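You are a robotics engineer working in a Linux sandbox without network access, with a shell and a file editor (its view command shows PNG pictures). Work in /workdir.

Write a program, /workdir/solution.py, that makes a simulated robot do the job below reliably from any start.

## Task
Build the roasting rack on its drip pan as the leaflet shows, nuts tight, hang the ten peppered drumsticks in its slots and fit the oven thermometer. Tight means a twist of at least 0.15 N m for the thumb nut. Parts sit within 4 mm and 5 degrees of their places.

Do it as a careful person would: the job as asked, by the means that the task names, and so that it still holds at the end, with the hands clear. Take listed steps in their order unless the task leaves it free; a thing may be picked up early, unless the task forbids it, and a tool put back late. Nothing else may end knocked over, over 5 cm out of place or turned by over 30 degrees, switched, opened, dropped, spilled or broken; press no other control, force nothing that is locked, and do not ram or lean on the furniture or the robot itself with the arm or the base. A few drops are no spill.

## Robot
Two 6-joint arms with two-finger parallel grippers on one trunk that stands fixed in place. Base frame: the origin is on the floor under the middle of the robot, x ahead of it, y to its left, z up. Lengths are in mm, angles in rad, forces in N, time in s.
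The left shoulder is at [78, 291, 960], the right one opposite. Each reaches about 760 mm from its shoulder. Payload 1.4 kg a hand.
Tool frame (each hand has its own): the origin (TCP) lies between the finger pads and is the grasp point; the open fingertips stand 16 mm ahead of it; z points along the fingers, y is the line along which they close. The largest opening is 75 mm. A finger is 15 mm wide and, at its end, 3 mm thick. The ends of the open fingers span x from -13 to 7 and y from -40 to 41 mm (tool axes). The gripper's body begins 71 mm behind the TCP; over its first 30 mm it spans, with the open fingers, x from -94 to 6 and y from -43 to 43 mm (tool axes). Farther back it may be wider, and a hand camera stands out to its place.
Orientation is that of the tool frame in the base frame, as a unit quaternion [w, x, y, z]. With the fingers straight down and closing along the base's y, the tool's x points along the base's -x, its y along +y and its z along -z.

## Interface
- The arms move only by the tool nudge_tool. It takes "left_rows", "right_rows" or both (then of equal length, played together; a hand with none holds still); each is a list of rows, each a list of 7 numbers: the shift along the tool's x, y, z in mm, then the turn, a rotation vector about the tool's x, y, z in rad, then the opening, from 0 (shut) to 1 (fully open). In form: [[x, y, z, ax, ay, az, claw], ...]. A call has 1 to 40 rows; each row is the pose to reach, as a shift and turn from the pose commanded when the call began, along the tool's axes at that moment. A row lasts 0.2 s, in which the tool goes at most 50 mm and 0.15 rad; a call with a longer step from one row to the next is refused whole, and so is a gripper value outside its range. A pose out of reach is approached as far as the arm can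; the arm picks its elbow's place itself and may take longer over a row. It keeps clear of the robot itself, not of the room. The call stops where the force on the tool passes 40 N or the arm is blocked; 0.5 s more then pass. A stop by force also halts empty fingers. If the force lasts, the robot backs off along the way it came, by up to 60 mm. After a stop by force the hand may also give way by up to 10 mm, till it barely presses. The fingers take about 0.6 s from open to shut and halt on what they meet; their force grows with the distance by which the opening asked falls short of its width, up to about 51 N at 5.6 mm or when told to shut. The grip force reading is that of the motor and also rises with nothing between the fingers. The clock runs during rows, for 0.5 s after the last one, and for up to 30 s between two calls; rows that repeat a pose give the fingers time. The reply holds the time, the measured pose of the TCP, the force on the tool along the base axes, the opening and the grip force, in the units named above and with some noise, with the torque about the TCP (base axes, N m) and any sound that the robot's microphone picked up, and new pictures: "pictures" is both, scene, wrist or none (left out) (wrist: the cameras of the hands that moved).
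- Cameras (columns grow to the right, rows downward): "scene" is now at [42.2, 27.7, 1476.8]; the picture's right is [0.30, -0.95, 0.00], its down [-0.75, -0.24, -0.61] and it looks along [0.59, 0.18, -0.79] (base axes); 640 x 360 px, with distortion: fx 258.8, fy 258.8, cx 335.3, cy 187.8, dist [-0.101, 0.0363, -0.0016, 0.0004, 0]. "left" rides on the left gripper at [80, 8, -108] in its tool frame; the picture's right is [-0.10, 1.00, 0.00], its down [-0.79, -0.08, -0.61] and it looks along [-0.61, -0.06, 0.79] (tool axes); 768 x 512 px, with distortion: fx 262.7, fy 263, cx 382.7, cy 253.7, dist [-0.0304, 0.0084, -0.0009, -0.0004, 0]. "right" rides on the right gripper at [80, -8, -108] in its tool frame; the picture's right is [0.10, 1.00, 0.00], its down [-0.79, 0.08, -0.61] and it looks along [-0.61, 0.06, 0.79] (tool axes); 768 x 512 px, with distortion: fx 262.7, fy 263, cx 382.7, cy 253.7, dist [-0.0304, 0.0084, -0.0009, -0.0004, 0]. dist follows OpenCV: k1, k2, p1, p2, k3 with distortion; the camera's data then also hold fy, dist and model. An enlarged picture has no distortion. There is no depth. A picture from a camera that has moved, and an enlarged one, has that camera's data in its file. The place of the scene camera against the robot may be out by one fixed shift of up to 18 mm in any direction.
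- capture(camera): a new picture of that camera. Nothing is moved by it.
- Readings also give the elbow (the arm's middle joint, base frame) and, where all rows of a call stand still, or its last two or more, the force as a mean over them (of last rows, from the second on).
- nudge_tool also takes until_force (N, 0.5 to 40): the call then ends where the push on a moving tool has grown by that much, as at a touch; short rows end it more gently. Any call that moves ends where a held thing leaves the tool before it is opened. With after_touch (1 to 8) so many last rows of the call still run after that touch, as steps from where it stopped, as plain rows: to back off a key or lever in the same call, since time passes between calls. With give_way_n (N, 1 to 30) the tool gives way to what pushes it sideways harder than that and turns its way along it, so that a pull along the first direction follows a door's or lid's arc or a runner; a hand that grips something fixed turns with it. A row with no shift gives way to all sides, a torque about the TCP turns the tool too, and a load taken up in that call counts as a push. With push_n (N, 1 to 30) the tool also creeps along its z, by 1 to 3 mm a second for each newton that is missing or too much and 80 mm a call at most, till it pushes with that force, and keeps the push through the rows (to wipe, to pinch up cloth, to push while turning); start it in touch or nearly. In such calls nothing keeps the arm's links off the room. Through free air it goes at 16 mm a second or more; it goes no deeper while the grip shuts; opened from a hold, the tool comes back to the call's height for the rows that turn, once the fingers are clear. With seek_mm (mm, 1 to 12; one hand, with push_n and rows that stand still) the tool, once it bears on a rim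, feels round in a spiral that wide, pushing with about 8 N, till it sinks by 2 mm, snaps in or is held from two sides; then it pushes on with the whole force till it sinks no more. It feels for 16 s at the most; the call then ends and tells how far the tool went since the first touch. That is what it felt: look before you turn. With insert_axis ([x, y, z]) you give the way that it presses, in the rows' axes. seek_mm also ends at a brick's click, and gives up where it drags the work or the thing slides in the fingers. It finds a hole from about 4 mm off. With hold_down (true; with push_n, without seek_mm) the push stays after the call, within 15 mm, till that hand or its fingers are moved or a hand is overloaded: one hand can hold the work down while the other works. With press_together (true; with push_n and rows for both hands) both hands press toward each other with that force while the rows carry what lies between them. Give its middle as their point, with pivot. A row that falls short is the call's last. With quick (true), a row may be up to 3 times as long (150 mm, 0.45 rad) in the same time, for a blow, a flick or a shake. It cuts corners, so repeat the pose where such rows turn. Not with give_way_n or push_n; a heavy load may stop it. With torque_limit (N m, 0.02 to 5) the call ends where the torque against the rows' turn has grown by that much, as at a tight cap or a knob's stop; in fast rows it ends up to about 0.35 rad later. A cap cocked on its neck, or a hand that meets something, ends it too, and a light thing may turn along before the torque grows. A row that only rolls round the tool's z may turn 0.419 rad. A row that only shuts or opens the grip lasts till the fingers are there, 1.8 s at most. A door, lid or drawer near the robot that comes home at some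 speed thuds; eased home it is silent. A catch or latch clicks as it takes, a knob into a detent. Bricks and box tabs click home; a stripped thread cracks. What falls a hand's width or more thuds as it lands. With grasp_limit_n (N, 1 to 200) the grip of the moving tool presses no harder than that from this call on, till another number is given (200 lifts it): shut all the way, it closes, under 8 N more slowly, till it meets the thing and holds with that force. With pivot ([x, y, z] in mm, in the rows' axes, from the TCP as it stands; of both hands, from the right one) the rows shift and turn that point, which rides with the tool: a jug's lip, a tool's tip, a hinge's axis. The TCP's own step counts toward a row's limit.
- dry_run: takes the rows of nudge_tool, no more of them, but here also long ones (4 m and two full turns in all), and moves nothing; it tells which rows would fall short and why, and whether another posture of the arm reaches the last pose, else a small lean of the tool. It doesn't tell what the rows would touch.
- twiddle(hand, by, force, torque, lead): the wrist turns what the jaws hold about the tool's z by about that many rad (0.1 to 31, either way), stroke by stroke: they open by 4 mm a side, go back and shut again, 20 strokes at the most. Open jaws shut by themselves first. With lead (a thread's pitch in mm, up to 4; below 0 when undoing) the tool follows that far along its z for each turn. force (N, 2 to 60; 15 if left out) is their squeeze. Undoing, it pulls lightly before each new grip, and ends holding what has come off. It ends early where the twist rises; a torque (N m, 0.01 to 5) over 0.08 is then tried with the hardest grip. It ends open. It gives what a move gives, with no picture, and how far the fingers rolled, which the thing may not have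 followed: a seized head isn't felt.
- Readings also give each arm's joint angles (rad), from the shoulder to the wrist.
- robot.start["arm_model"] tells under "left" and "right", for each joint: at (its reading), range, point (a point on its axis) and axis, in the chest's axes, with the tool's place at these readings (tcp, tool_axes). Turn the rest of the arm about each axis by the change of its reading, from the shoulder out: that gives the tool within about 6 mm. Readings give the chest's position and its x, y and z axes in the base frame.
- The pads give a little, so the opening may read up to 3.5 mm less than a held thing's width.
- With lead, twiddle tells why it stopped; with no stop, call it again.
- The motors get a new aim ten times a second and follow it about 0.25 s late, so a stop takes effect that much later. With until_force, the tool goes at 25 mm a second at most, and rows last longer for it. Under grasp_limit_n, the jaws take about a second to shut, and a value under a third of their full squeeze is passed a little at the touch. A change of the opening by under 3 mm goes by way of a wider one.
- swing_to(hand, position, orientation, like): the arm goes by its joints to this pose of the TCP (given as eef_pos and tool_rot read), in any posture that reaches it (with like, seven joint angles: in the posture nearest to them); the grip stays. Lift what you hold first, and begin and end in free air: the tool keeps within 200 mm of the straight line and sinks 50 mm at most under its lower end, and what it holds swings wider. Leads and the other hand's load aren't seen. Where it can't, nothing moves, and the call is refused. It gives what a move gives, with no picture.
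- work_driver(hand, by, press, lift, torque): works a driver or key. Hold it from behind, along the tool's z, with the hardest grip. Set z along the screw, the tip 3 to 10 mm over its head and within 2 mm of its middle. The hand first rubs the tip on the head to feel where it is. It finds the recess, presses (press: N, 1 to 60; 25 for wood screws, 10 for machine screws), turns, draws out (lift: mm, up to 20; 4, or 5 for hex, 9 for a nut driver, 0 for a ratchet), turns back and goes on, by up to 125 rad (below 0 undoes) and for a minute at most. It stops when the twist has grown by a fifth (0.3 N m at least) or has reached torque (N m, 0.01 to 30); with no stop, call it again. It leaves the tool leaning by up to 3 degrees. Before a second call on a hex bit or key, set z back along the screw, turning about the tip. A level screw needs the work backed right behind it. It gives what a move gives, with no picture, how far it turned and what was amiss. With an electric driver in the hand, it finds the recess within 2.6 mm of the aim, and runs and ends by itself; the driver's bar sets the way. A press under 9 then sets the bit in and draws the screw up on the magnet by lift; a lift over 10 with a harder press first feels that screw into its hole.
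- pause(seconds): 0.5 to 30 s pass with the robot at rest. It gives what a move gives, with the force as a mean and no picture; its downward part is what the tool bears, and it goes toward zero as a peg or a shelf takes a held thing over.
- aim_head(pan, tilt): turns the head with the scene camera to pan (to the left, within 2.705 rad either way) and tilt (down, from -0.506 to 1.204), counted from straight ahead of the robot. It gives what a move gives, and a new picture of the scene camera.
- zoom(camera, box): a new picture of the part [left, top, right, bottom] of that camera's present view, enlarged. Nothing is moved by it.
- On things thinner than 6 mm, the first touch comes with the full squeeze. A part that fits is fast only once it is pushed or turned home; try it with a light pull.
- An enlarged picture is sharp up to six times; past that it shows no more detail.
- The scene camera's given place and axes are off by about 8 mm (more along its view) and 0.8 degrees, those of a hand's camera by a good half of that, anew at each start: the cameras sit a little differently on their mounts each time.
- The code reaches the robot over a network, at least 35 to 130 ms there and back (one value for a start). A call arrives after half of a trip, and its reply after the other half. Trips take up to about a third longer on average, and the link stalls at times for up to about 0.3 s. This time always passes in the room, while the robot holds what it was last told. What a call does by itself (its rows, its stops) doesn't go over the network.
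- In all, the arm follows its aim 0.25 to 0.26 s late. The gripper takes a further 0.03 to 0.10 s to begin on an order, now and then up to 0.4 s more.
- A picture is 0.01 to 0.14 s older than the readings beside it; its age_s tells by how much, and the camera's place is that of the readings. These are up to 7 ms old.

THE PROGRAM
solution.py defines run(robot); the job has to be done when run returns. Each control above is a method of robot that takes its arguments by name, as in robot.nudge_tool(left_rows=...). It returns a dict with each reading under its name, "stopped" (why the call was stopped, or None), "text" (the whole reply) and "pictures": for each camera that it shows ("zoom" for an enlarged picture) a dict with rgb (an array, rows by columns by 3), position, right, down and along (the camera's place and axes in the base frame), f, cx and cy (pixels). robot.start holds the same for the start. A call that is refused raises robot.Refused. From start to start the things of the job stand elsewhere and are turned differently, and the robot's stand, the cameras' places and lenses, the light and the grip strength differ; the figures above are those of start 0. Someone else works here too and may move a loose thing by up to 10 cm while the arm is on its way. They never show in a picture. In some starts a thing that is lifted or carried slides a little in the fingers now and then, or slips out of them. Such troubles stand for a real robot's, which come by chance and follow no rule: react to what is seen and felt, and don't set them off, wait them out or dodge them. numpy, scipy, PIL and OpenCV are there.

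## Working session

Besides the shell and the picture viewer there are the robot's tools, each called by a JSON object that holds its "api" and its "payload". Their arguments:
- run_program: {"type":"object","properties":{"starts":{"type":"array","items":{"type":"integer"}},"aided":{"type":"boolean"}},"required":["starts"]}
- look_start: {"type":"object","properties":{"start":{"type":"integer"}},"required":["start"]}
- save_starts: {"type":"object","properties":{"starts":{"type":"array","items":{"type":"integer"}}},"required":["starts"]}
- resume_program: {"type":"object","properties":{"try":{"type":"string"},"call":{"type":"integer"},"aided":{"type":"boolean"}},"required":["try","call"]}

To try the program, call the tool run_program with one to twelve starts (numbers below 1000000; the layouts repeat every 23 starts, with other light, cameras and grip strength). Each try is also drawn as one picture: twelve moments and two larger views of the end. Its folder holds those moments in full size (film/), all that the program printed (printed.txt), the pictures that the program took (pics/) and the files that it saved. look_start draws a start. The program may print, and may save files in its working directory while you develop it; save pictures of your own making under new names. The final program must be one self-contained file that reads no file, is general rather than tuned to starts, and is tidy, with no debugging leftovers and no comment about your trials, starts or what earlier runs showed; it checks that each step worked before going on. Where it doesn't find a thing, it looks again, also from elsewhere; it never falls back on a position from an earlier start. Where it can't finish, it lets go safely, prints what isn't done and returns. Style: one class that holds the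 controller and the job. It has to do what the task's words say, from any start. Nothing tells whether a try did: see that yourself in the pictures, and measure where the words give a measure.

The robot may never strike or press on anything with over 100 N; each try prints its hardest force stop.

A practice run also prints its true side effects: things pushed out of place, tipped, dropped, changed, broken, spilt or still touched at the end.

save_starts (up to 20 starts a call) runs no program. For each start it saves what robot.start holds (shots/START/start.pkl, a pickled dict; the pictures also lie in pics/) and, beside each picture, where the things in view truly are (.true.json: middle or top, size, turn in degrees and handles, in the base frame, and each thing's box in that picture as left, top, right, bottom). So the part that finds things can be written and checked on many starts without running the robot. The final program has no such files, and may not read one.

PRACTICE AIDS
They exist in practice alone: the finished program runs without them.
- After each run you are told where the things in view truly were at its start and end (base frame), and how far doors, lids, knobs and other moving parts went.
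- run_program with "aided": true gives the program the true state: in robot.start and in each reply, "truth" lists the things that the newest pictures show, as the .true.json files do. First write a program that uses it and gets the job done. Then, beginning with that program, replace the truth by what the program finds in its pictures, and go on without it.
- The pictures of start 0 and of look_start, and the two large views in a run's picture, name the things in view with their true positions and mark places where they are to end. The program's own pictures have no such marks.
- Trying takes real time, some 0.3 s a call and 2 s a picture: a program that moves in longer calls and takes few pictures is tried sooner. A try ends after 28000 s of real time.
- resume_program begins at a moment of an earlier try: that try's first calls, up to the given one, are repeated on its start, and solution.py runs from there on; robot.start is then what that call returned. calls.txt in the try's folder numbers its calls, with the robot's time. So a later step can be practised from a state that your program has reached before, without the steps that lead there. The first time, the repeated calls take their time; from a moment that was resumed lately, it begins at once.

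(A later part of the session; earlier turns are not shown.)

```bash
cd /workdir/src; cat f_find.py; cat /workdir/dev/t116.py
```

```text
    # Finding the parts

    def known(self, kind, fitted=False):
        return [part for part in self.parts if part.kind is kind and part.fitted == fitted and part.pose is not None]

    def missing(self, kind):
        return kind.count - sum(part.kind is kind for part in self.parts)

    def occupant(self, kind, goal, fitted=True):
        """The part of this kind that stands at a goal, if any."""
        return next((part for part in self.known(kind, fitted)
                     if part.pose[2, 2] > 0.9 and np.linalg.norm(part.pose[:3, 3] - goal[:3, 3]) < 26), None)

    def forget(self, parts):
        self.parts = [part for part in self.parts if not any(part is other for other in parts)]

    def give_up(self, part):
        """Takes a part off the record, and keeps the head from finding it at that spot again for a while."""
        self.vain_spots.append((part.kind.name, middle_of(part.kind, part.pose)))
        self.forget([part])

    def ground(self, low, high, step=4.0):
        """Spots on whatever a part can lie on, between two corners."""
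        x, y = grid(*(np.arange(low[k], high[k], step) for k in (0, 1)))
        on_pan, on_mat = np.c_[x, y], placed(inverse(self.mat), np.c_[x, y, 0 * x])[:, :2]
        under = [(np.abs(on_pan) < PAN_HALF).all(1), (np.abs(on_mat) < MAT_HALF).all(1), ((on_mat > TABLE[0]) & (on_mat < TABLE[1])).all(1)]
        spots = np.c_[x, y, np.select(under, [PAN_FLOOR, MAT_TOP, TABLE_TOP])]
        on_plate = spots[(np.abs(on_pan) < PLATE_HALF).all(1)] * [1, 1, 0] + PLATE_TOP * UP
        spots = np.vstack([spots[np.any(under, 0)]] + [on_plate for _ in self.known(PLATE, fitted=True)])
        return spots[distances(spots + 20 * UP, self.obstacles["leaflet"]) > 0]

    def unexplained(self, view, but):
        """The view with the edges of the pan and the leaflet, and the parts on record but for these, masked out."""
        walls = np.vstack([rectangle_edges((0, 0, z), np.subtract(PAN_HALF, inward), 4, 10)
                           for z, inward in ((PAN_RIM, 1), (PAN_RIM - 8, 3), (PAN_FLOOR, 7), (MAT_TOP, 2))]
                          + [edges_at(self.mat @ self.leaflet, line_edges((0, -215, 0), (0, 215, 0), 100))])
        balls = np.vstack([np.c_[walls[:, :3], np.full(len(walls), 4.5)], np.c_[CORNERS, np.full((4, 2), (770, 18))]])
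        balls = balls[in_sight(view.pose[:3, 3], balls[:, :3], self.plate_boxes())]
        for part in self.parts:
            if part.pose is not None and not any(part is other for other in but) and not (part.kind is PLATE and part.fitted):
                balls = np.vstack([balls, part_balls(part.kind, part.pose) + [0, 0, 0, 3 + 12 * (part.kind is PLATE)]])
        return Record(**{**vars(view), "mask": cover(view.mask.copy(), view, balls[:, :3], balls[:, 3])})

    def plate_boxes(self):
        return [each for plate in self.known(PLATE, fitted=True) for each in part_boxes(PLATE, plate.pose)]

    def sighted(self, view, kind, spots, most, but=()):
        """Poses of parts in a view that are neither on record, but for these, nor in each other's way."""
        others, found = self.boxes(skip=FIXTURES + tuple(but)), []
        spots = spots[in_sight(view.pose[:3, 3], spots + 12 * UP, self.plate_boxes())]

        def candidates():
            if kind is LEG:
                yield from (standing_leg(view, holder, 0.18) for holder in self.mat @ HOLDERS)
                yield from (standing_leg(view, socket, 0.02) for socket in SOCKETS)
            rest = self.unexplained(view, but)
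            for fit in search(rest, kind, spots, self.random, most):
                if fit.score > kind.distinct and fit.share > 0.55:
                    yield lying_leg(rest, fit.pose) if kind is LEG else fit.pose

        for pose in candidates():
            balls = None if pose is None else part_balls(kind, pose)
            if pose is not None and (distances(balls[:, :3], others) > 0.4 * balls[:, 3]).all():
                found, others = found + [pose], others + part_boxes(kind, pose)
                if len(found) == most:
                    break
        return found

    def take_stock(self, view, kind, spots):
        """Puts the missing parts of a kind that a view shows on record."""
        if self.missing(kind):
            self.parts += [part_at(kind, pose) for pose in self.sighted(view, kind, spots, self.missing(kind))]

    def overview(self, kinds):
        """Looks over the table with the head, for the missing parts of these kinds."""
        self.park()
        corners = placed(self.mat, corners_of((*np.subtract(TABLE[0], 25), TABLE_TOP), (*TABLE[1], TABLE_TOP + 40)))
        view = self.panorama(corners)
        for kind in kinds:
            spots = self.ground(corners.min(0), corners.max(0))
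            for name, spot in self.vain_spots:
                spots = spots[(np.linalg.norm(spots[:, :2] - spot[:2], axis=1) > (60 if kind is THERMOMETER else 20)) | (name != kind.name)]
            self.take_stock(view, kind, spots)

    def aim_hand(self, point, aside=0.0):
        """Brings a hand's camera to where it sees a point from about this far aside; returns that hand, if any."""
        turned_by, lean, distance = grid(np.arange(-90, 91, 15) * DEG, np.arange(-20, 50, 15) * DEG, (200, 260, 320))
        options = []
        for hand in HANDS:
            way = point - self.shoulder(hand)[:3, 3]
            eyes = self.arms[hand].mount[:3, 3] + distance[:, None] * np.array([-0.35, 0, 0.94])
            tools = frame(point, pointing(np.arctan2(way[1], way[0]) + turned_by, lean)) @ frame(-eyes)
            costs = self.strain(hand, tools[:, None], self.boxes(), FULL_OPENING, least=7.9)
            costs += 2 * np.abs(turned_by - aside) + np.abs(lean) + distance / 200 + np.linalg.norm(way) / 300
            options.append((costs.min(), hand, tools[costs.argmin()]))
        cost, hand, tool = min(options, key=lambda option: option[0])
        if cost == np.inf:
            return None
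        self.park(but=hand)
        self.arms[hand].opening = FULL_OPENING
        self.travel(hand, tool)
        return hand

    def find(self, kinds):
        """Looks for the missing parts of these kinds: with the head, then with the hands, till one of the first is found.

        The hands look where one was lost, behind the post, and then everywhere."""
        if any(self.missing(kind) for kind in kinds):
            self.overview(kinds)
        spots = [spot for name, spot in self.vain_spots if name == kinds[0].name][-3:]
        spots += [post.pose[:3, 3] + 35 * unit(post.pose[:3, 3] * [1, 1, 0] + self.site[:3, 3]) for post in self.known(POST)]
        for spot in spots + [np.array([x, y, MAT_TOP]) for y in (-430, -200, 0, 200, 430) for x in (150, -90)]:
            for aside in (0.8, -0.8):
                hand = not self.known(kinds[0]) and self.aim_hand(spot, aside)
                if hand:
                    view = self.look(hand)
                    for reach in (45, 170):
                        for kind in kinds:
                            self.take_stock(view, kind, self.ground(spot - reach, spot + reach))
        if not self.known(kinds[0]):
            self.vain_spots = []

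    def close_look(self, hand, part):
        """Finds a part again from the hand above it; False if it is not near its place on record."""
        view = self.look(hand)
        kind, middle, around = part.kind, middle_of(part.kind, part.pose), self.boxes(skip=UNSEEN + (part,))
        if kind is DRUMSTICK and part.pose[2, 2] > 0.7 and part.pose[2, 3] > PLATE_TOP - 15:
            fit = self.sight_fitted(part, hand, view)
            part.pose = fit.pose if fit.score > kind.plain else part.pose
            return True
        reach = 26 if kind is THERMOMETER else 14
        near = self.enlarged(hand, view, surroundings(kind, part.pose, reach))
        fits = [refit(near, kind, part.pose, resting_spread(kind), around, self.random)]
        if kind in (NUT, THERMOMETER):
            spots = self.ground(middle - reach, middle + reach, reach / 7)
            fits += search(near, kind, spots[np.abs(spots[:, 2] - middle[2]) < 45], self.random, 1)
        scores = pose_scores(near, edge_field(near.soft, near.scale), kind, np.array([fit.pose for fit in fits]), 2.5)
        fit = fits[np.argmax(scores + [fit.share for fit in fits])]
        if kind is NUT or kind is THERMOMETER and fit.pose[2, 2] < -0.9:
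            level = fit_part([near], kind, rested(kind, fit.pose), resting_spread(kind) * np.diag([1, 1, 4, 0.1, 0.1, 1]), around)
            fit = level if level.share > fit.share - 0.2 else fit
        # From very near, a drumstick's outline fits less well; that counts for little where it agrees with the record.
        agrees = kind is DRUMSTICK and np.linalg.norm(knuckle_of(fit.pose) - knuckle_of(part.pose)) < 8
        if fit.hits > 15 and fit.share > (0.66 if kind is NUT else 0.38 if agrees else 0.55):
            part.pose = shifted(fit.pose, max(0, TABLE_TOP + 1 - fit.pose[2, 3]) * (kind is THERMOMETER) * UP)
            return True
        for pose in self.sighted(view, kind, self.ground(middle - 130, middle + 130), 1, but=(part,)):
            part.pose = pose
            return False
        self.give_up(part)
        raise Trouble("a %s is no longer where it was" % kind.name)

    def sight_plate(self, hand, view):
        """Measures how the plate lies in a hand, from the head, which has not moved since the view. Gives the places of its holes."""
        self.check_grip(hand)
        pose = self.held(hand)
        near = self.enlarged("scene", view, placed(pose, corners_of((-170, -85, 0), (170, 85, 0))))
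        fit = refit(near, PLATE, pose, np.diag([3, 3, 2.5, 0.02, 0.02, 0.03]) ** 2, (), self.random)
        if fit.share > 0.5:
            self.arms[hand].hold = inverse(self.tool(hand)) @ fit.pose
        return placed(self.held(hand), HOLES * np.sign(pose[0, 0]))

    def sight_mouth(self, hand, view, place):
        """The held part's place, by where the hand's camera, which has not moved since the view, sees what it slips into or over."""
        kind = self.arms[hand].part.kind
        mouth = shifted(place, kind.depth * UP)
        edges = edges_at(mouth, kind.mouth(placed(inverse(mouth), [view.pose[:3, 3]])[0], 1.5))
        near = self.enlarged(hand, view, placed(mouth, corners_of((-22, -22, -22), (22, 22, 10))))
        shifts = np.array(grid(*[np.arange(-6, 6.1, 0.5)] * 2, [0])).T
        scores = edge_scores(near, edge_field(near.soft, near.scale), edges_at(frame(shifts), edges))
        fit = fit_edges([near], lambda shift, _: edges_at(frame(shift), edges), [2, 2, 1], (3, 2, 2),
                        shifts[np.argmax(scores - 0.002 * (shifts ** 2).sum(1))])
        if fit.share > 0.5:
            return shifted(place, fit.values)
        self.survey(RACK)
        return place

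    def check_hold(self, hand):
        """Measures how the part lies between the fingers; returns the view."""
        self.check_grip(hand)
        arm = self.arms[hand]
        kind, view = arm.part.kind, self.look(hand)
        camera, near = ("scene", self.survey(RACK)) if kind is THERMOMETER and end_on(kind, arm.hold) else (hand, view)
        tool, fingers = self.tool(hand), finger_boxes(arm.width)
        hold = inverse(tool) @ self.held(hand)
        if kind is not DRUMSTICK:
            near = self.enlarged(camera, near, surroundings(kind, tool @ hold, 22 if kind is LEG else 10))
        near = Record(**{**vars(near), "pose": inverse(tool) @ near.pose, "mask": None})
        # The part can slide along the pads, most of all downward, and turn about the point where they meet it.
        lever = middle_of(kind, hold) - [0, 0, 8]
        slopes = np.block([[np.eye(3), np.cross(np.eye(3), lever).T], [np.zeros((3, 3)), np.eye(3)]])
        spread = slopes @ np.diag([1.5, 0.7, 1.5, 0.012, 0.04, 0.02]) ** 2 @ slopes.T
        if kind is DRUMSTICK:
            arm.hold = fit_part([near], kind, swung(near, hold), spread, fingers).pose
            return view
        fit = refit(near, kind, hold, spread, fingers, self.random)
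        for slip in range(-6, 40 if kind is LEG else 10, 3) if fit.share < 0.85 and kind is not THERMOMETER else ():
            slipped = fit_part([near], kind, shifted(hold, -slip * tool[2, :3] * [1, 0, 1]), spread, fingers)
            fit = slipped if slipped.share > fit.share + 0.06 else fit
        if fit.share > 0.45:
            arm.hold = fit.pose
        if kind is LEG:
            arm.hold = fit_part([near], kind, traced_to_foot(near, arm.hold), spread / 9, fingers, (2, 2)).pose
        return view

    def sight_fitted(self, part, camera, view):
        """Fits a part that should be in its place, from a camera that has not moved since the view."""
        kind = part.kind
        near = self.enlarged(camera, view, surroundings(kind, part.pose, 12))
        return fit_in_place(near, kind, part.pose, self.boxes(skip=UNSEEN + (part,)), self.random)

    def rack_view(self):
        self.park()
        return self.survey(RACK)

    def confirm(self, part, goal):
        """Makes sure that a part is in its place; what the head's camera doubts, a hand's camera settles."""
        kind, tolerance = part.kind, part.kind.tolerance + part.allowance

        def miss(fit):
            offset = (fit.pose[:3, 3] - goal[:3, 3]) * [1, 1, kind is not NUT]
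            return np.linalg.norm(offset) if fit.score > kind.plain else np.inf

        fit = self.sight_fitted(part, "scene", self.rack_view())
        hand = miss(fit) > tolerance and self.aim_hand(placed(part.pose, [kind.holds.heights[0] * UP])[0])
        if hand:
            fit = min(fit, self.sight_fitted(part, hand, self.look(hand)), key=miss)
        if miss(fit) == np.inf:
            self.forget([part])
            raise Trouble("a %s is not in its place" % kind.name)
        if miss(fit) > tolerance:
            part.pose, part.fitted, part.allowance = fit.pose, False, part.allowance + 0.4
            raise Trouble("a %s sits %.1f mm off its place" % (kind.name, miss(fit)))
        return fit

    def reclaim(self, kind, goal):
        """Takes a missing part on record again if the head sees it in its place after all."""
        part = part_at(kind, goal, fitted=True)
        if self.sight_fitted(part, "scene", self.rack_view()).score > kind.plain:
            self.parts.append(part)
            self.confirm(part, goal)
from load import *
from multiprocessing import Pool
data=[d for d in pickle.load(open('/tmp/legholds.pkl','rb')) if not(d[0]=='023_start112' and d[1]>240) and not (d[0]=='024_start223' and d[1]>80) and d[0]!='020_start58']
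def slid_out(view, hold, gain=0.45):
    slips = np.arange(0, 42.)
    edges = LEG.outline(placed(inverse(hold), [view.pose[:3, 3]])[0], 1.5)
    sides = np.vstack([line_edges((*corner, 1), (*corner, 13), 7) for corner in zip(*grid(*[(-LEG_HALF, LEG_HALF)] * 2))])
    field, poses = edge_field(view.soft, 1.2 * view.scale), hold @ frame(-slips[:, None] * UP)
    foot, above, below = (edge_scores(view, field, edges_at(poses, each)) for each in (edges[np.abs(edges[:, 2]) < 0.1], sides, sides - 16 * np.eye(6)[2]))
    scores = foot + 2 * (above - below)
    return poses[scores.argmax()] if scores.max() > scores[:4].max() + gain else None
def algo(near,tool,hold,width,mode):
    kind=LEG; fingers=finger_boxes(width); rnd=np.random.default_rng(0)
    lever = middle_of(kind, hold) - [0, 0, 8]
    slopes = np.block([[np.eye(3), np.cross(np.eye(3), lever).T], [np.zeros((3, 3)), np.eye(3)]])
    spread = slopes @ np.diag([1.5, 0.7, 1.5, 0.012, 0.04, 0.02]) ** 2 @ slopes.T
    fit = refit(near, kind, hold, spread, fingers, rnd)
    for slip in range(-6, 40, 3) if fit.share < 0.85 else ():
        slipped = fit_part([near], kind, shifted(hold, -slip * tool[2, :3] * [1, 0, 1]), spread, fingers)
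        fit = slipped if slipped.share > fit.share + 0.06 else fit
    h=fit.pose if fit.share>0.45 else hold
    out=[fit_part([near], kind, traced_to_foot(near, h), spread / 9, fingers, (2, 2)).pose]
    for gain in (0.45,0.3):
        p=slid_out(near,h,gain)
        if p is None: out.append(out[0]); continue
        slip=(p-hold)[:3,3]@hold[:3,2]
        f=fit_part([near],kind,hold@frame(slip*UP),spread,fingers)
        out.append(fit_part([near], kind, traced_to_foot(near, f.pose), spread / 9, fingers, (2, 2)).pose)
    return out
def job(d):
    run,n,before,after,l=d
    v=V(run,n); near=Record(**{**vars(v),'pose':inverse(v.tool)@v.pose,'mask':None})
    if (run,n)==('024_start223',76): after=after@frame(-17*UP)
    res=[]
    for s in (0,9,17,28):
        prior=before@frame(((after-before)[:3,3]@before[:3,2]+s)*UP)
        res.append([(inverse(after)@p)[:3,3] for p in algo(near,v.tool,prior,v.width,0)])
    return np.array(res)
if __name__=='__main__':
    data=data[::2]+[d for d in data if d[0]=='024_start223'][-1:]
    with Pool(2) as p: R=np.array(p.map(job,data))
    pickle.dump((data,R),open('/tmp/r116.pkl','wb'))
    for i,s in enumerate((0,9,17,28)): print(s,[((np.abs(R[:,i,m,2])>5).sum(),(np.abs(R[:,i,m,2])>9).sum(),(np.abs(R[:,i,m,0])>4).sum()) for m in range(3)],len(R))
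    print(R[-1,:,:,2])
```

```bash
cd /workdir/src; cat h_job.py z_run.py
```

```text
    # The job

    def get_ready(self):
        """Finds the kit and measures the errors of both arms."""
        self.parts, self.obstacles = [], {}
        for hand in HANDS:
            pose = self.tool(hand)
            pose[2, 3] = max(pose[2, 3], 1005)
            self.slide(hand, pose, step=30)
        self.park()
        self.find_site()
        self.place_room()
        self.overview((PLATE, DRUMSTICK, LEG, POST, THERMOMETER, NUT))
        self.obstacles["unexplored"] = [block((-210, -600, 700), (600, 600, 920))]
        for hand in HANDS:
            self.calibrate(hand)
            self.park()
        del self.obstacles["unexplored"]
        self.place_room()

    def make_room(self):
        """Takes nuts that lie close to the pan, where the rack would bar the way to them, to a free place."""
        for _ in range(6):
            close = [nut for nut in self.known(NUT) if distances(nut.pose[None, :3, 3], self.obstacles["pan"])[0] < 38]
            move = close and self.move_aside(close[0], frame((0, 0, MAT_TOP)))
            if not move:
                break
            if self.reach_for(move):
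                self.pick_up(move)
                self.set_down(move.hand, move.end, move.place)
        self.forget(self.known(NUT))

    def push_in(self, kind, goal):
        """Fits a leg, a nut or the thermometer, which go into their places from above."""
        hand, tool = self.bring(kind, goal)
        self.mate(hand, goal, tool)
        self.confirm(self.let_go(hand, goal, fitted=True), goal)

    def fit_plate(self, goal):
        """Puts the plate over the four studs, with the head's camera watching it; where a stud stops it, it is tried elsewhere."""
        on_studs, misses = shifted(goal, STUD_LENGTH * UP), []
        hand, tool = self.bring(PLATE, goal)
        self.travel(hand, shifted(self.carrying(hand, on_studs, tool), 24 * UP))
        view = self.face(RACK)
        self.sight_plate(hand, view)
        for _ in range(25):
            aim = nudged(on_studs, best_guess(self.random, goal[:3, 3] - view.pose[:3, 3], HOLES, misses))
            for _ in range(4):
                tool = self.carrying(hand, aim, tool)
                self.settle(hand, shifted(tool, 5 * UP), 0, tries=1)
                holes = self.sight_plate(hand, view)
                if np.linalg.norm((holes - placed(aim, HOLES) - 5 * UP) * [1, 1, 0.2], axis=1).max() < 0.75:
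                    break
            misses.append((holes - placed(on_studs, HOLES))[:, :2])
            self.plumb(hand, tool, 5, -10)
            if self.sight_plate(hand, view)[:, 2].max() < on_studs[2, 3] - 5:
                self.plumb(hand, tool, -10, -STUD_LENGTH - 6, step=4)
                self.confirm(self.let_go(hand, goal, fitted=True), goal)
                self.forget(self.known(THERMOMETER))
                return
            self.plumb(hand, tool, -10, 14, step=5)
        raise Trouble("the plate does not go over the studs")

    def hang_drumstick(self, goal):
        """Gets a drumstick to hang straight, slides its shank into the slot from the side, and sets its knuckle down on the plate."""
        hand, tool = self.bring(DRUMSTICK, goal)
        arm, outward = self.arms[hand], np.array([0, np.sign(goal[1, 3]), 0])
        if np.linalg.norm(self.held(hand)[:3, 3] - goal[:3, 3]) < 35:
            tool = self.carrying(hand, goal, self.tool(hand))
        else:
            tool = self.straightened(hand, goal, tool)
            self.glide(hand, shifted(tool, 62 * outward + 16 * UP))
            if (tool @ arm.hold)[2, 2] < np.cos(8 * DEG):
                for squeeze in (LOOSE_SQUEEZE, LOOSE_SQUEEZE, DRUMSTICK.squeeze):
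                    self.set_jaws(hand, 0, squeeze)
            tool = self.straightened(hand, goal, tool)
            if (tool @ arm.hold)[2, 2] < np.cos(14 * DEG):
                raise Trouble("a drumstick hangs askew")
            self.slide(hand, shifted(tool, 38 * outward + 16 * UP), step=8)
        # Let go, a drumstick that hangs askew slides toward its thick end; any drumstick tends to slide outward.
        aim = shifted(tool, 20 * (tool @ arm.hold)[:3, 2] * [1, 1, 0] - 0.7 * outward)

        def miss():
            return np.linalg.norm(knuckle_of((self.tool(hand) - aim) @ arm.hold)[:2])

        for lift in (15, 19, 12, 17):
            self.slide(hand, shifted(tool, lift * UP), step=6)
            self.look(hand)
            if miss() < 11:
                self.settle(hand, shifted(aim, 1.5 * UP), 1.0, [knuckle_of(arm.hold)], height=0.5)
                self.check_grip(hand)
                if miss() < 5:
                    return self.confirm(self.let_go(hand, frame(goal[:3, 3], spin(2, heading_of(tool))), fitted=True), goal)
                self.slide(hand, shifted(self.tool(hand), 15 * UP), step=6)
            self.slide(hand, shifted(tool, 38 * outward + 18 * UP), step=8)
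        raise Trouble("a drumstick does not go into its slot")

    def done(self, kind, goal):
        part = self.occupant(kind, goal)
        return part is not None and (kind is not NUT or part.tight)

    def fit(self, kind, goal):
        """Does one step of the leaflet."""
        if self.occupant(kind, goal):
            self.confirm(self.occupant(kind, goal), goal)
        elif kind in (PLATE, DRUMSTICK, THERMOMETER) and self.missing(kind):
            self.reclaim(kind, goal)
        if not self.occupant(kind, goal):
            self.find((NUT, THERMOMETER) if kind is NUT else (kind,))
            if kind is PLATE:
                self.fit_plate(goal)
            elif kind is DRUMSTICK:
                self.hang_drumstick(goal)
            else:
                self.push_in(kind, shifted(goal, THREAD_LENGTH * UP) if kind is NUT else goal)
        if kind is NUT:
            self.tighten(self.occupant(NUT, goal), goal)

    def inspect(self):
        """Looks over the finished rack; a part that is not in its place goes off the record of what is done."""
        for kind, goal in STEPS[len(CORNERS):]:
            self.confirm(self.occupant(kind, goal), goal)
        self.park()

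    def insist(self, step, *arguments):
        """Does a step, and after a trouble clears the hands and does it again."""
        for arm in self.arms.values():
            arm.spurned = []
        for attempts_left in reversed(range(ATTEMPTS)):
            try:
                return step(*arguments)
            except self.troubles:
                self.recover()
                if not attempts_left:
                    raise

    def complete(self):
        for kind, goal in STEPS:
            if not self.done(kind, goal):
                self.insist(self.fit, kind, goal)

    def work(self):
        try:
            self.insist(self.get_ready)
            with suppress(*self.troubles):
                self.insist(self.make_room)
            self.complete()
            for _ in range(ATTEMPTS):
                with suppress(*self.troubles):
                    self.inspect()
                    print("The rack is built, with its nuts tight, the drumsticks hung and the thermometer fitted.")
                    return
                self.complete()
            raise Trouble("the rack does not pass its last inspection")
        except self.troubles as trouble:
            left = [kind.name for kind, goal in STEPS if not self.done(kind, goal)]
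            print("Stopped, since %s. Not done: %s." % (trouble, ", ".join("%d %s" % (left.count(name), name) for name in dict.fromkeys(left))))


def run(robot):
    RackBuilder(robot).work()
```

```bash
cd /workdir/src; cat d_arm.py
```

```text
class Trouble(Exception):
    """A step that did not work."""


class RackBuilder:
    def __init__(self, robot):
        self.robot, self.troubles = robot, (Trouble, robot.Refused)
        self.random = np.random.default_rng(1)
        self.site = self.mat = self.leaflet = self.head_error = np.eye(4)
        self.gains = {camera: np.ones(3) for camera in HANDS + ("scene",)}
        self.obstacles = {}
        self.parts, self.vain_spots = [], []
        self.arms = {hand: Record(errors=ERROR_PRIOR[0].copy(), covariance=np.diag(ERROR_PRIOR[1] ** 2),
                                  opening=FULL_OPENING, direction=np.zeros(6), trim=np.zeros((2, 6)), seen_at=None,
                                  in_step=True, aim=np.eye(4), spurned=[], routes=[], part=None, hold=None, grip_width=None,
                                  source=None, lifted=None) for hand in HANDS}
        self.note(robot.start)
        for hand, arm in self.arms.items():
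            arm.command = arm.read
            arm.mount = inverse(arm.read) @ camera_pose(robot.start["pictures"][hand])

    # The arms' readings, and where the arms truly are

    def call(self, control, **arguments):
        return self.note(getattr(self.robot, control)(**arguments))

    def note(self, reply):
        for hand, arm in self.arms.items():
            if hand + "_eef_pos" in reply:
                axes = Rotation.from_quat(np.roll(reply[hand + "_tool_rot"], -1)).as_matrix()
                arm.read = frame(reply[hand + "_eef_pos"], axes)
                arm.width = reply[hand + "_gripper_width"]
                arm.force, arm.torque = np.array(reply[hand + "_ft_force"]), np.array(reply[hand + "_wrist_torque"])
        return reply

    def load(self, hand):
        part = self.arms[hand].part
        return 0.0 if part is None else part.kind.weight

    def held(self, hand, tools=None):
        """The held part's pose, now or at these tool poses."""
        arm = self.arms[hand]
        tools = self.tool(hand) if tools is None else tools
        return hanging(knuckle_of(tools @ arm.hold), tools[..., :3, 1]) if arm.part.kind is DRUMSTICK else tools @ arm.hold

    def motor_joints(self, hand):
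        return joints_for(shifted(self.arms[hand].read, -SHOULDER[hand]))

    def lead(self, hand):
        """How far each joint's command is ahead of the joint."""
        return joints_for(shifted(self.arms[hand].command, -SHOULDER[hand])) - self.motor_joints(hand)

    def joint_errors(self, hand, joints, lead, errors=None):
        errors = self.arms[hand].errors if errors is None else errors
        offset, sag, slack, lag, passing = errors[:30].reshape(5, 6)
        torques = gravity_torques(joints, self.load(hand))
        return offset + passing + sag * torques + slack * np.tanh(torques / 0.1) + lag * np.tanh(lead / 0.003)

    def joints(self, hand, errors=None):
        joints = self.motor_joints(hand)
        return joints + self.joint_errors(hand, joints, self.lead(hand), errors)

    def shoulder(self, hand, errors=None):
        errors = self.arms[hand].errors if errors is None else errors
        return inverse(self.site) @ frame(SHOULDER[hand] + errors[SHOULDER_SHIFT])

    def tool(self, hand, errors=None):
        return self.shoulder(hand, errors) @ link_frames(self.joints(hand, errors))[-1]

    def camera(self, hand, errors=None):
        errors = self.arms[hand].errors if errors is None else errors
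        return self.tool(hand, errors) @ nudged(self.arms[hand].mount, errors[MOUNT])

    def solve(self, hand, poses):
        return joints_for(inverse(self.shoulder(hand)) @ poses)

    def margin(self, hand, joints):
        return np.minimum(joint_margin(joints), joint_margin(joints - self.arms[hand].errors[:6]))

    def reachable(self, hand, way):
        """A way from where the tool is, as far as the arm can follow it."""
        margins = self.margin(hand, self.solve(hand, way))
        return way[np.cumprod(margins >= min(0.02, margins[0])).astype(bool)]

    # Planning

    def boxes(self, skip=()):
        """The things around, without the fixtures of these names and without these parts."""
        boxes = [each for name, group in self.obstacles.items() if name not in skip for each in group]
        for part in self.parts:
            if part.pose is not None and not any(part is other for other in skip):
                boxes += part_boxes(part.kind, part.pose)
        return boxes

    def clearance(self, hand, joints, boxes, opening, graded=False):
        """For each set of joint angles: the least gap between the boxes and the arm with its load.

        Graded, the load is left out, and a gap counts for less the farther it is from the fingertips."""
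        frames, part = self.shoulder(hand) @ np.array(link_frames(joints)), self.arms[hand].part
        groups = [(frames[link], balls) for link, balls in ARM_BALLS + ((6, gripper_balls(hand, opening)),)]
        if part is not None and not graded:
            groups.append((self.held(hand, frames[6]), part_balls(part.kind, np.eye(4))))
        centres = np.concatenate([placed(poses, balls[:, :3]) for poses, balls in groups], -2)
        gaps = distances(centres, boxes) - np.concatenate([balls[:, 3] for _, balls in groups])
        if graded:
            gaps /= 1 + np.minimum(np.linalg.norm(centres - placed(frames[6], [(0, 0, 12)]), axis=-1), 200) / 70
        return gaps.min(-1)

    def strain(self, hand, ways, boxes, opening, least=2.0, spare=0.07):
        """How tight each way, a stack of tool poses, is for the arm; infinite where it cannot be taken.

        A way that begins near a pose at which the arm has just met with trouble counts as tighter."""
        joints = self.solve(hand, ways)
        margin = self.margin(hand, joints).min(-1)
        room = np.where(margin > spare, 8.0, -1)
        for k in range(ways.shape[1]):
            left = np.flatnonzero(room > least)
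            for some in np.array_split(left, len(left) // 500 + 1) if len(left) else ():
                room[some] = np.minimum(room[some], self.clearance(hand, joints[some, k], boxes, opening, graded=True))
        awkward = 0.25 * np.abs(joints[:, 0, 4:]).sum(1) + 2 * np.exp(-np.maximum(margin, 0) / 0.12) + 25 * (margin < 0.07)
        for pose in self.arms[hand].spurned:
            awkward += 4 * np.exp(-((((ways[:, 0] - pose) / [0.4, 0.4, 0.4, 150]) ** 2).sum((1, 2))))
        return np.where(room > least, 6 / np.maximum(room, 0.5) + awkward, np.inf)

    def route(self, hand, goal, gaps=(16, 6, 6, 3)):
        """Corner points, as joint angles, of a way to the goal that keeps the first of these gaps with which one is found."""
        lever = np.array([450, 450, 400, 250, 170, 110])
        ends = np.array([self.joints(hand), goal])
        around = self.boxes(), max(self.arms[hand].opening, self.arms[hand].width)
        tightness = self.clearance(hand, ends, *around) - 1.5

        def free(joints):
            away = np.linalg.norm((joints[:, None] - ends) * lever, axis=2)
            return self.clearance(hand, joints, *around) > np.minimum(gaps[0], (tightness + gaps[0] / 270 * away).min(1))

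        def passable(a, b):
            return free(np.linspace(a, b, int(np.linalg.norm((b - a) * lever) / 18) + 3)).all()

        if passable(*ends):
            return ends
        scatter = self.random.normal(size=(400, 6)) * self.random.choice([40, 80, 160], (400, 1)) / lever
        nodes = ends[0] + (ends[1] - ends[0]) * np.clip(self.random.uniform(-0.4, 1.4, (400, 1)), 0, 1) + scatter
        tools = link_frames(np.linspace(*ends, 5))[-1]
        back, out, up = (each[:, None] for each in grid((0, 50), (0, 70), (25, 50, 90, 130, 170, 220)))
        lifted = shifted(tools[:, None], up * UP - back * tools[:, None, :3, 2] + out * np.array([1, 0, 0]))
        nodes = np.vstack([joints_for(lifted.reshape(-1, 4, 4)), nodes, *self.arms[hand].routes[-4:]])
        nodes = nodes[self.margin(hand, nodes) > 0.07]
        nodes = np.vstack([ends, nodes[free(nodes)]])
        lengths = np.linalg.norm((nodes[:, None] - nodes) * lever, axis=2) + 40
        checked = set()
        for _ in range(400):
            previous = dijkstra(lengths, indices=1, return_predecessors=True)[1]
            way = [0]
            while way[-1] > 1 or len(way) == 1:
                way.append(previous[way[-1]])
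            if way[-1] != 1:
                break
            for a, b in zip(way, way[1:]):
                if (a, b) not in checked and not passable(nodes[a], nodes[b]):
                    lengths[a, b] = lengths[b, a] = np.inf
                    break
                checked.add((a, b))
            else:
                return nodes[way]
        if len(gaps) > 1:
            return self.route(hand, goal, gaps[1:])
        raise Trouble("no free way for the %s arm" % hand)

    # Moving

    def send(self, hand, commands, **options):
        """Plays commanded tool poses, given in the base frame."""
        arm = self.arms[hand]
        limit = np.array([48, 0.145]) * (3 if options.get("quick") else 1)
        poses = [arm.command]
        for pose in commands:
            step = np.linalg.norm(difference(pose, poses[-1]).reshape(2, 3), axis=1)
            poses.extend(between(poses[-1], pose, int((step / limit).max()) + 1))
        poses = np.array(poses[1:])
        while len(poses):
            relative = inverse(arm.command) @ poses[:40]
            turns = turn_of(relative[:, :3, :3])
            count = np.argmax(np.r_[np.linalg.norm(turns, axis=1) > 2.8, True])
            rows = np.c_[relative[:, :3, 3], turns, np.full(len(turns), arm.opening / FULL_OPENING)][:count]
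            reply = self.call("nudge_tool", **{hand + "_rows": rows.tolist()}, **options)
            arm.command, poses = poses[count - 1], poses[count:]
            if reply["stopped"] or "short" in reply["text"]:
                arm.command, arm.in_step = arm.read, False
                if "left the tool" in str(reply["stopped"]):
                    arm.grip_width = np.inf
                raise Trouble("the %s arm was stopped: %s" % (hand, reply["stopped"] or "it cannot get there"))

    def follow(self, hand, path, learn=0.3, opening=None, onward=False, **options):
        """Goes along true joint angles, leading each joint by its friction and its errors, and learns a share of its miss.

        An opening is set first. Onward, a joint is only turned round where the path itself turns it."""
        arm, load = self.arms[hand], self.load(hand)
        if np.isnan(path).any():
            raise Trouble("a way leaves the %s arm's reach" % hand)
        if not arm.in_step:
            self.get_in_step(hand)
        start = last = path[0] if onward else self.joints(hand)
        directions = []
        for joints in path:
            moving = np.abs(joints - last) > 4e-4
            arm.direction, last = np.where(moving, np.sign(joints - last), arm.direction), np.where(moving, joints, last)
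            directions.append(arm.direction)
        directions = np.array(directions)
        motors = path - self.joint_errors(hand, path - arm.errors[:6], directions)
        motors += directions * friction_play(gravity_torques(motors, load)) + load_lead(motors, load)
        motors += np.where(directions > 0, arm.trim[1], arm.trim[0])
        commands = list(shifted(link_frames(motors)[-1], SHOULDER[hand]))
        if opening not in (None, arm.opening):
            arm.opening, commands = opening, [arm.command] + commands
        self.send(hand, commands, **options)
        if learn and arm.in_step:
            miss = np.clip(path[-1] - self.joints(hand), -0.02, 0.02) * (np.abs(path - start).max(0) > 4e-4)
            arm.trim[(arm.direction > 0).astype(int), np.arange(6)] += learn * miss
            arm.trim = np.clip(arm.trim, -0.03, 0.03)

    def get_in_step(self, hand):
        """After a stop the commanded pose is unknown; this sets it anew."""
        arm = self.arms[hand]
        joints, sign = self.motor_joints(hand), MIRROR[hand]
        like = [sign * joints[0], joints[1], 0, joints[2], joints[3], sign * joints[4] + np.pi / 2, sign * joints[5]]
        pose = arm.read
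        try:
            self.call("swing_to", hand=hand, position=pose[:3, 3].tolist(), like=[float(v) for v in like],
                      orientation=np.roll(Rotation.from_matrix(pose[:3, :3]).as_quat(), 1).tolist())
            arm.command, arm.in_step = pose, True
        except self.robot.Refused:
            arm.in_step = False

    def travel(self, hand, goal, pace=1.0):
        """Takes the tool to a pose, or the arm to joint angles, through free air."""
        goal = goal if goal.ndim == 1 else self.solve(hand, goal)
        if self.margin(hand, goal) < 0.01:
            raise Trouble("a pose is out of the %s arm's reach" % hand)
        self.arms[hand].aim = self.shoulder(hand) @ link_frames(goal)[-1]
        corners, path = self.route(hand, goal), []
        self.arms[hand].routes.append(corners)
        for a, b in zip(corners, corners[1:]):
            tools = link_frames(np.linspace(a, b, 9))[-1]
            steps = np.array([np.linalg.norm(difference(*pair).reshape(2, 3), axis=1) for pair in zip(tools, tools[1:])])
            path.extend(a + (b - a) * eased(int(8 * (steps / [44, 0.13]).max() / pace) + 1)[:, None])
        self.follow(hand, np.array(path + path[-1:]))

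    def glide(self, hand, goal):
        """Goes along a straight line if that is free, which keeps the jaws level."""
        joints = self.solve(hand, between(self.tool(hand), goal, 16))
        if self.margin(hand, joints).min() > 0.03 and self.clearance(hand, joints, self.boxes(), self.arms[hand].width).min() > 2:
            self.slide(hand, goal, step=24)
        else:
            self.travel(hand, goal, pace=0.6)

    def slide(self, hand, goal, step=12.0, learn=0.3):
        """Takes the tool along a straight line."""
        start = self.tool(hand)
        length, angle = np.linalg.norm(difference(goal, start).reshape(2, 3), axis=1)
        path = self.solve(hand, between(start, goal, int(max(length, angle * 300) / step) + 1))
        if self.margin(hand, path)[-1] < 0:
            raise Trouble("a line leaves the %s arm's reach" % hand)
        self.follow(hand, np.vstack([path[0] + 0.7 * (self.joints(hand) - path[0]), path]), learn)

    def settle(self, hand, goal, tolerance, tips=((0, 0, 10),), tries=3, height=1.0):
        """Creeps down to a pose, each joint from one side only, until these points of the tool are where the goal has them."""
        end, above = self.solve(hand, shifted(goal, np.array([[0], [5]]) * UP))
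        sides = np.where(np.abs(above - end) < 1e-5, -self.arms[hand].direction, np.sign(above - end))
        path = end + sides * np.maximum(np.abs(above - end), 0.007) * np.r_[1, np.linspace(1, 0, 9)][:, None]
        for _ in range(tries):
            self.follow(hand, path, learn=0.7)
            if np.linalg.norm((placed(goal, tips) - placed(self.tool(hand), tips)) * [1, 1, height], axis=1).max() < tolerance:
                break

    def plumb(self, hand, tool, start, end, step=2.5):
        """Goes straight down or up from one height over a tool pose to another."""
        heights = np.linspace(start, end, int(abs(end - start) / step) + 2)
        self.follow(hand, self.solve(hand, shifted(tool, heights[:, None] * UP)), learn=0, onward=True)

    def set_jaws(self, hand, opening, force=None):
        """Opens the jaws to a width, or shuts them with a force; returns the width that they reach."""
        arm = self.arms[hand]
        arm.opening = float(np.clip(opening, 0, FULL_OPENING))
        self.send(hand, [arm.command], **({} if force is None else {"grasp_limit_n": force}))
        return arm.width

    def park(self, but=None):
        """Takes the arms out of the way, but for one."""
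        for hand in HANDS:
            resting = np.array([-MIRROR[hand] * 1.1, -0.1, 1.55, 1.1, 0, 0])
            if hand != but and np.abs(self.joints(hand) - resting).max() > 0.15:
                self.travel(hand, resting)
```

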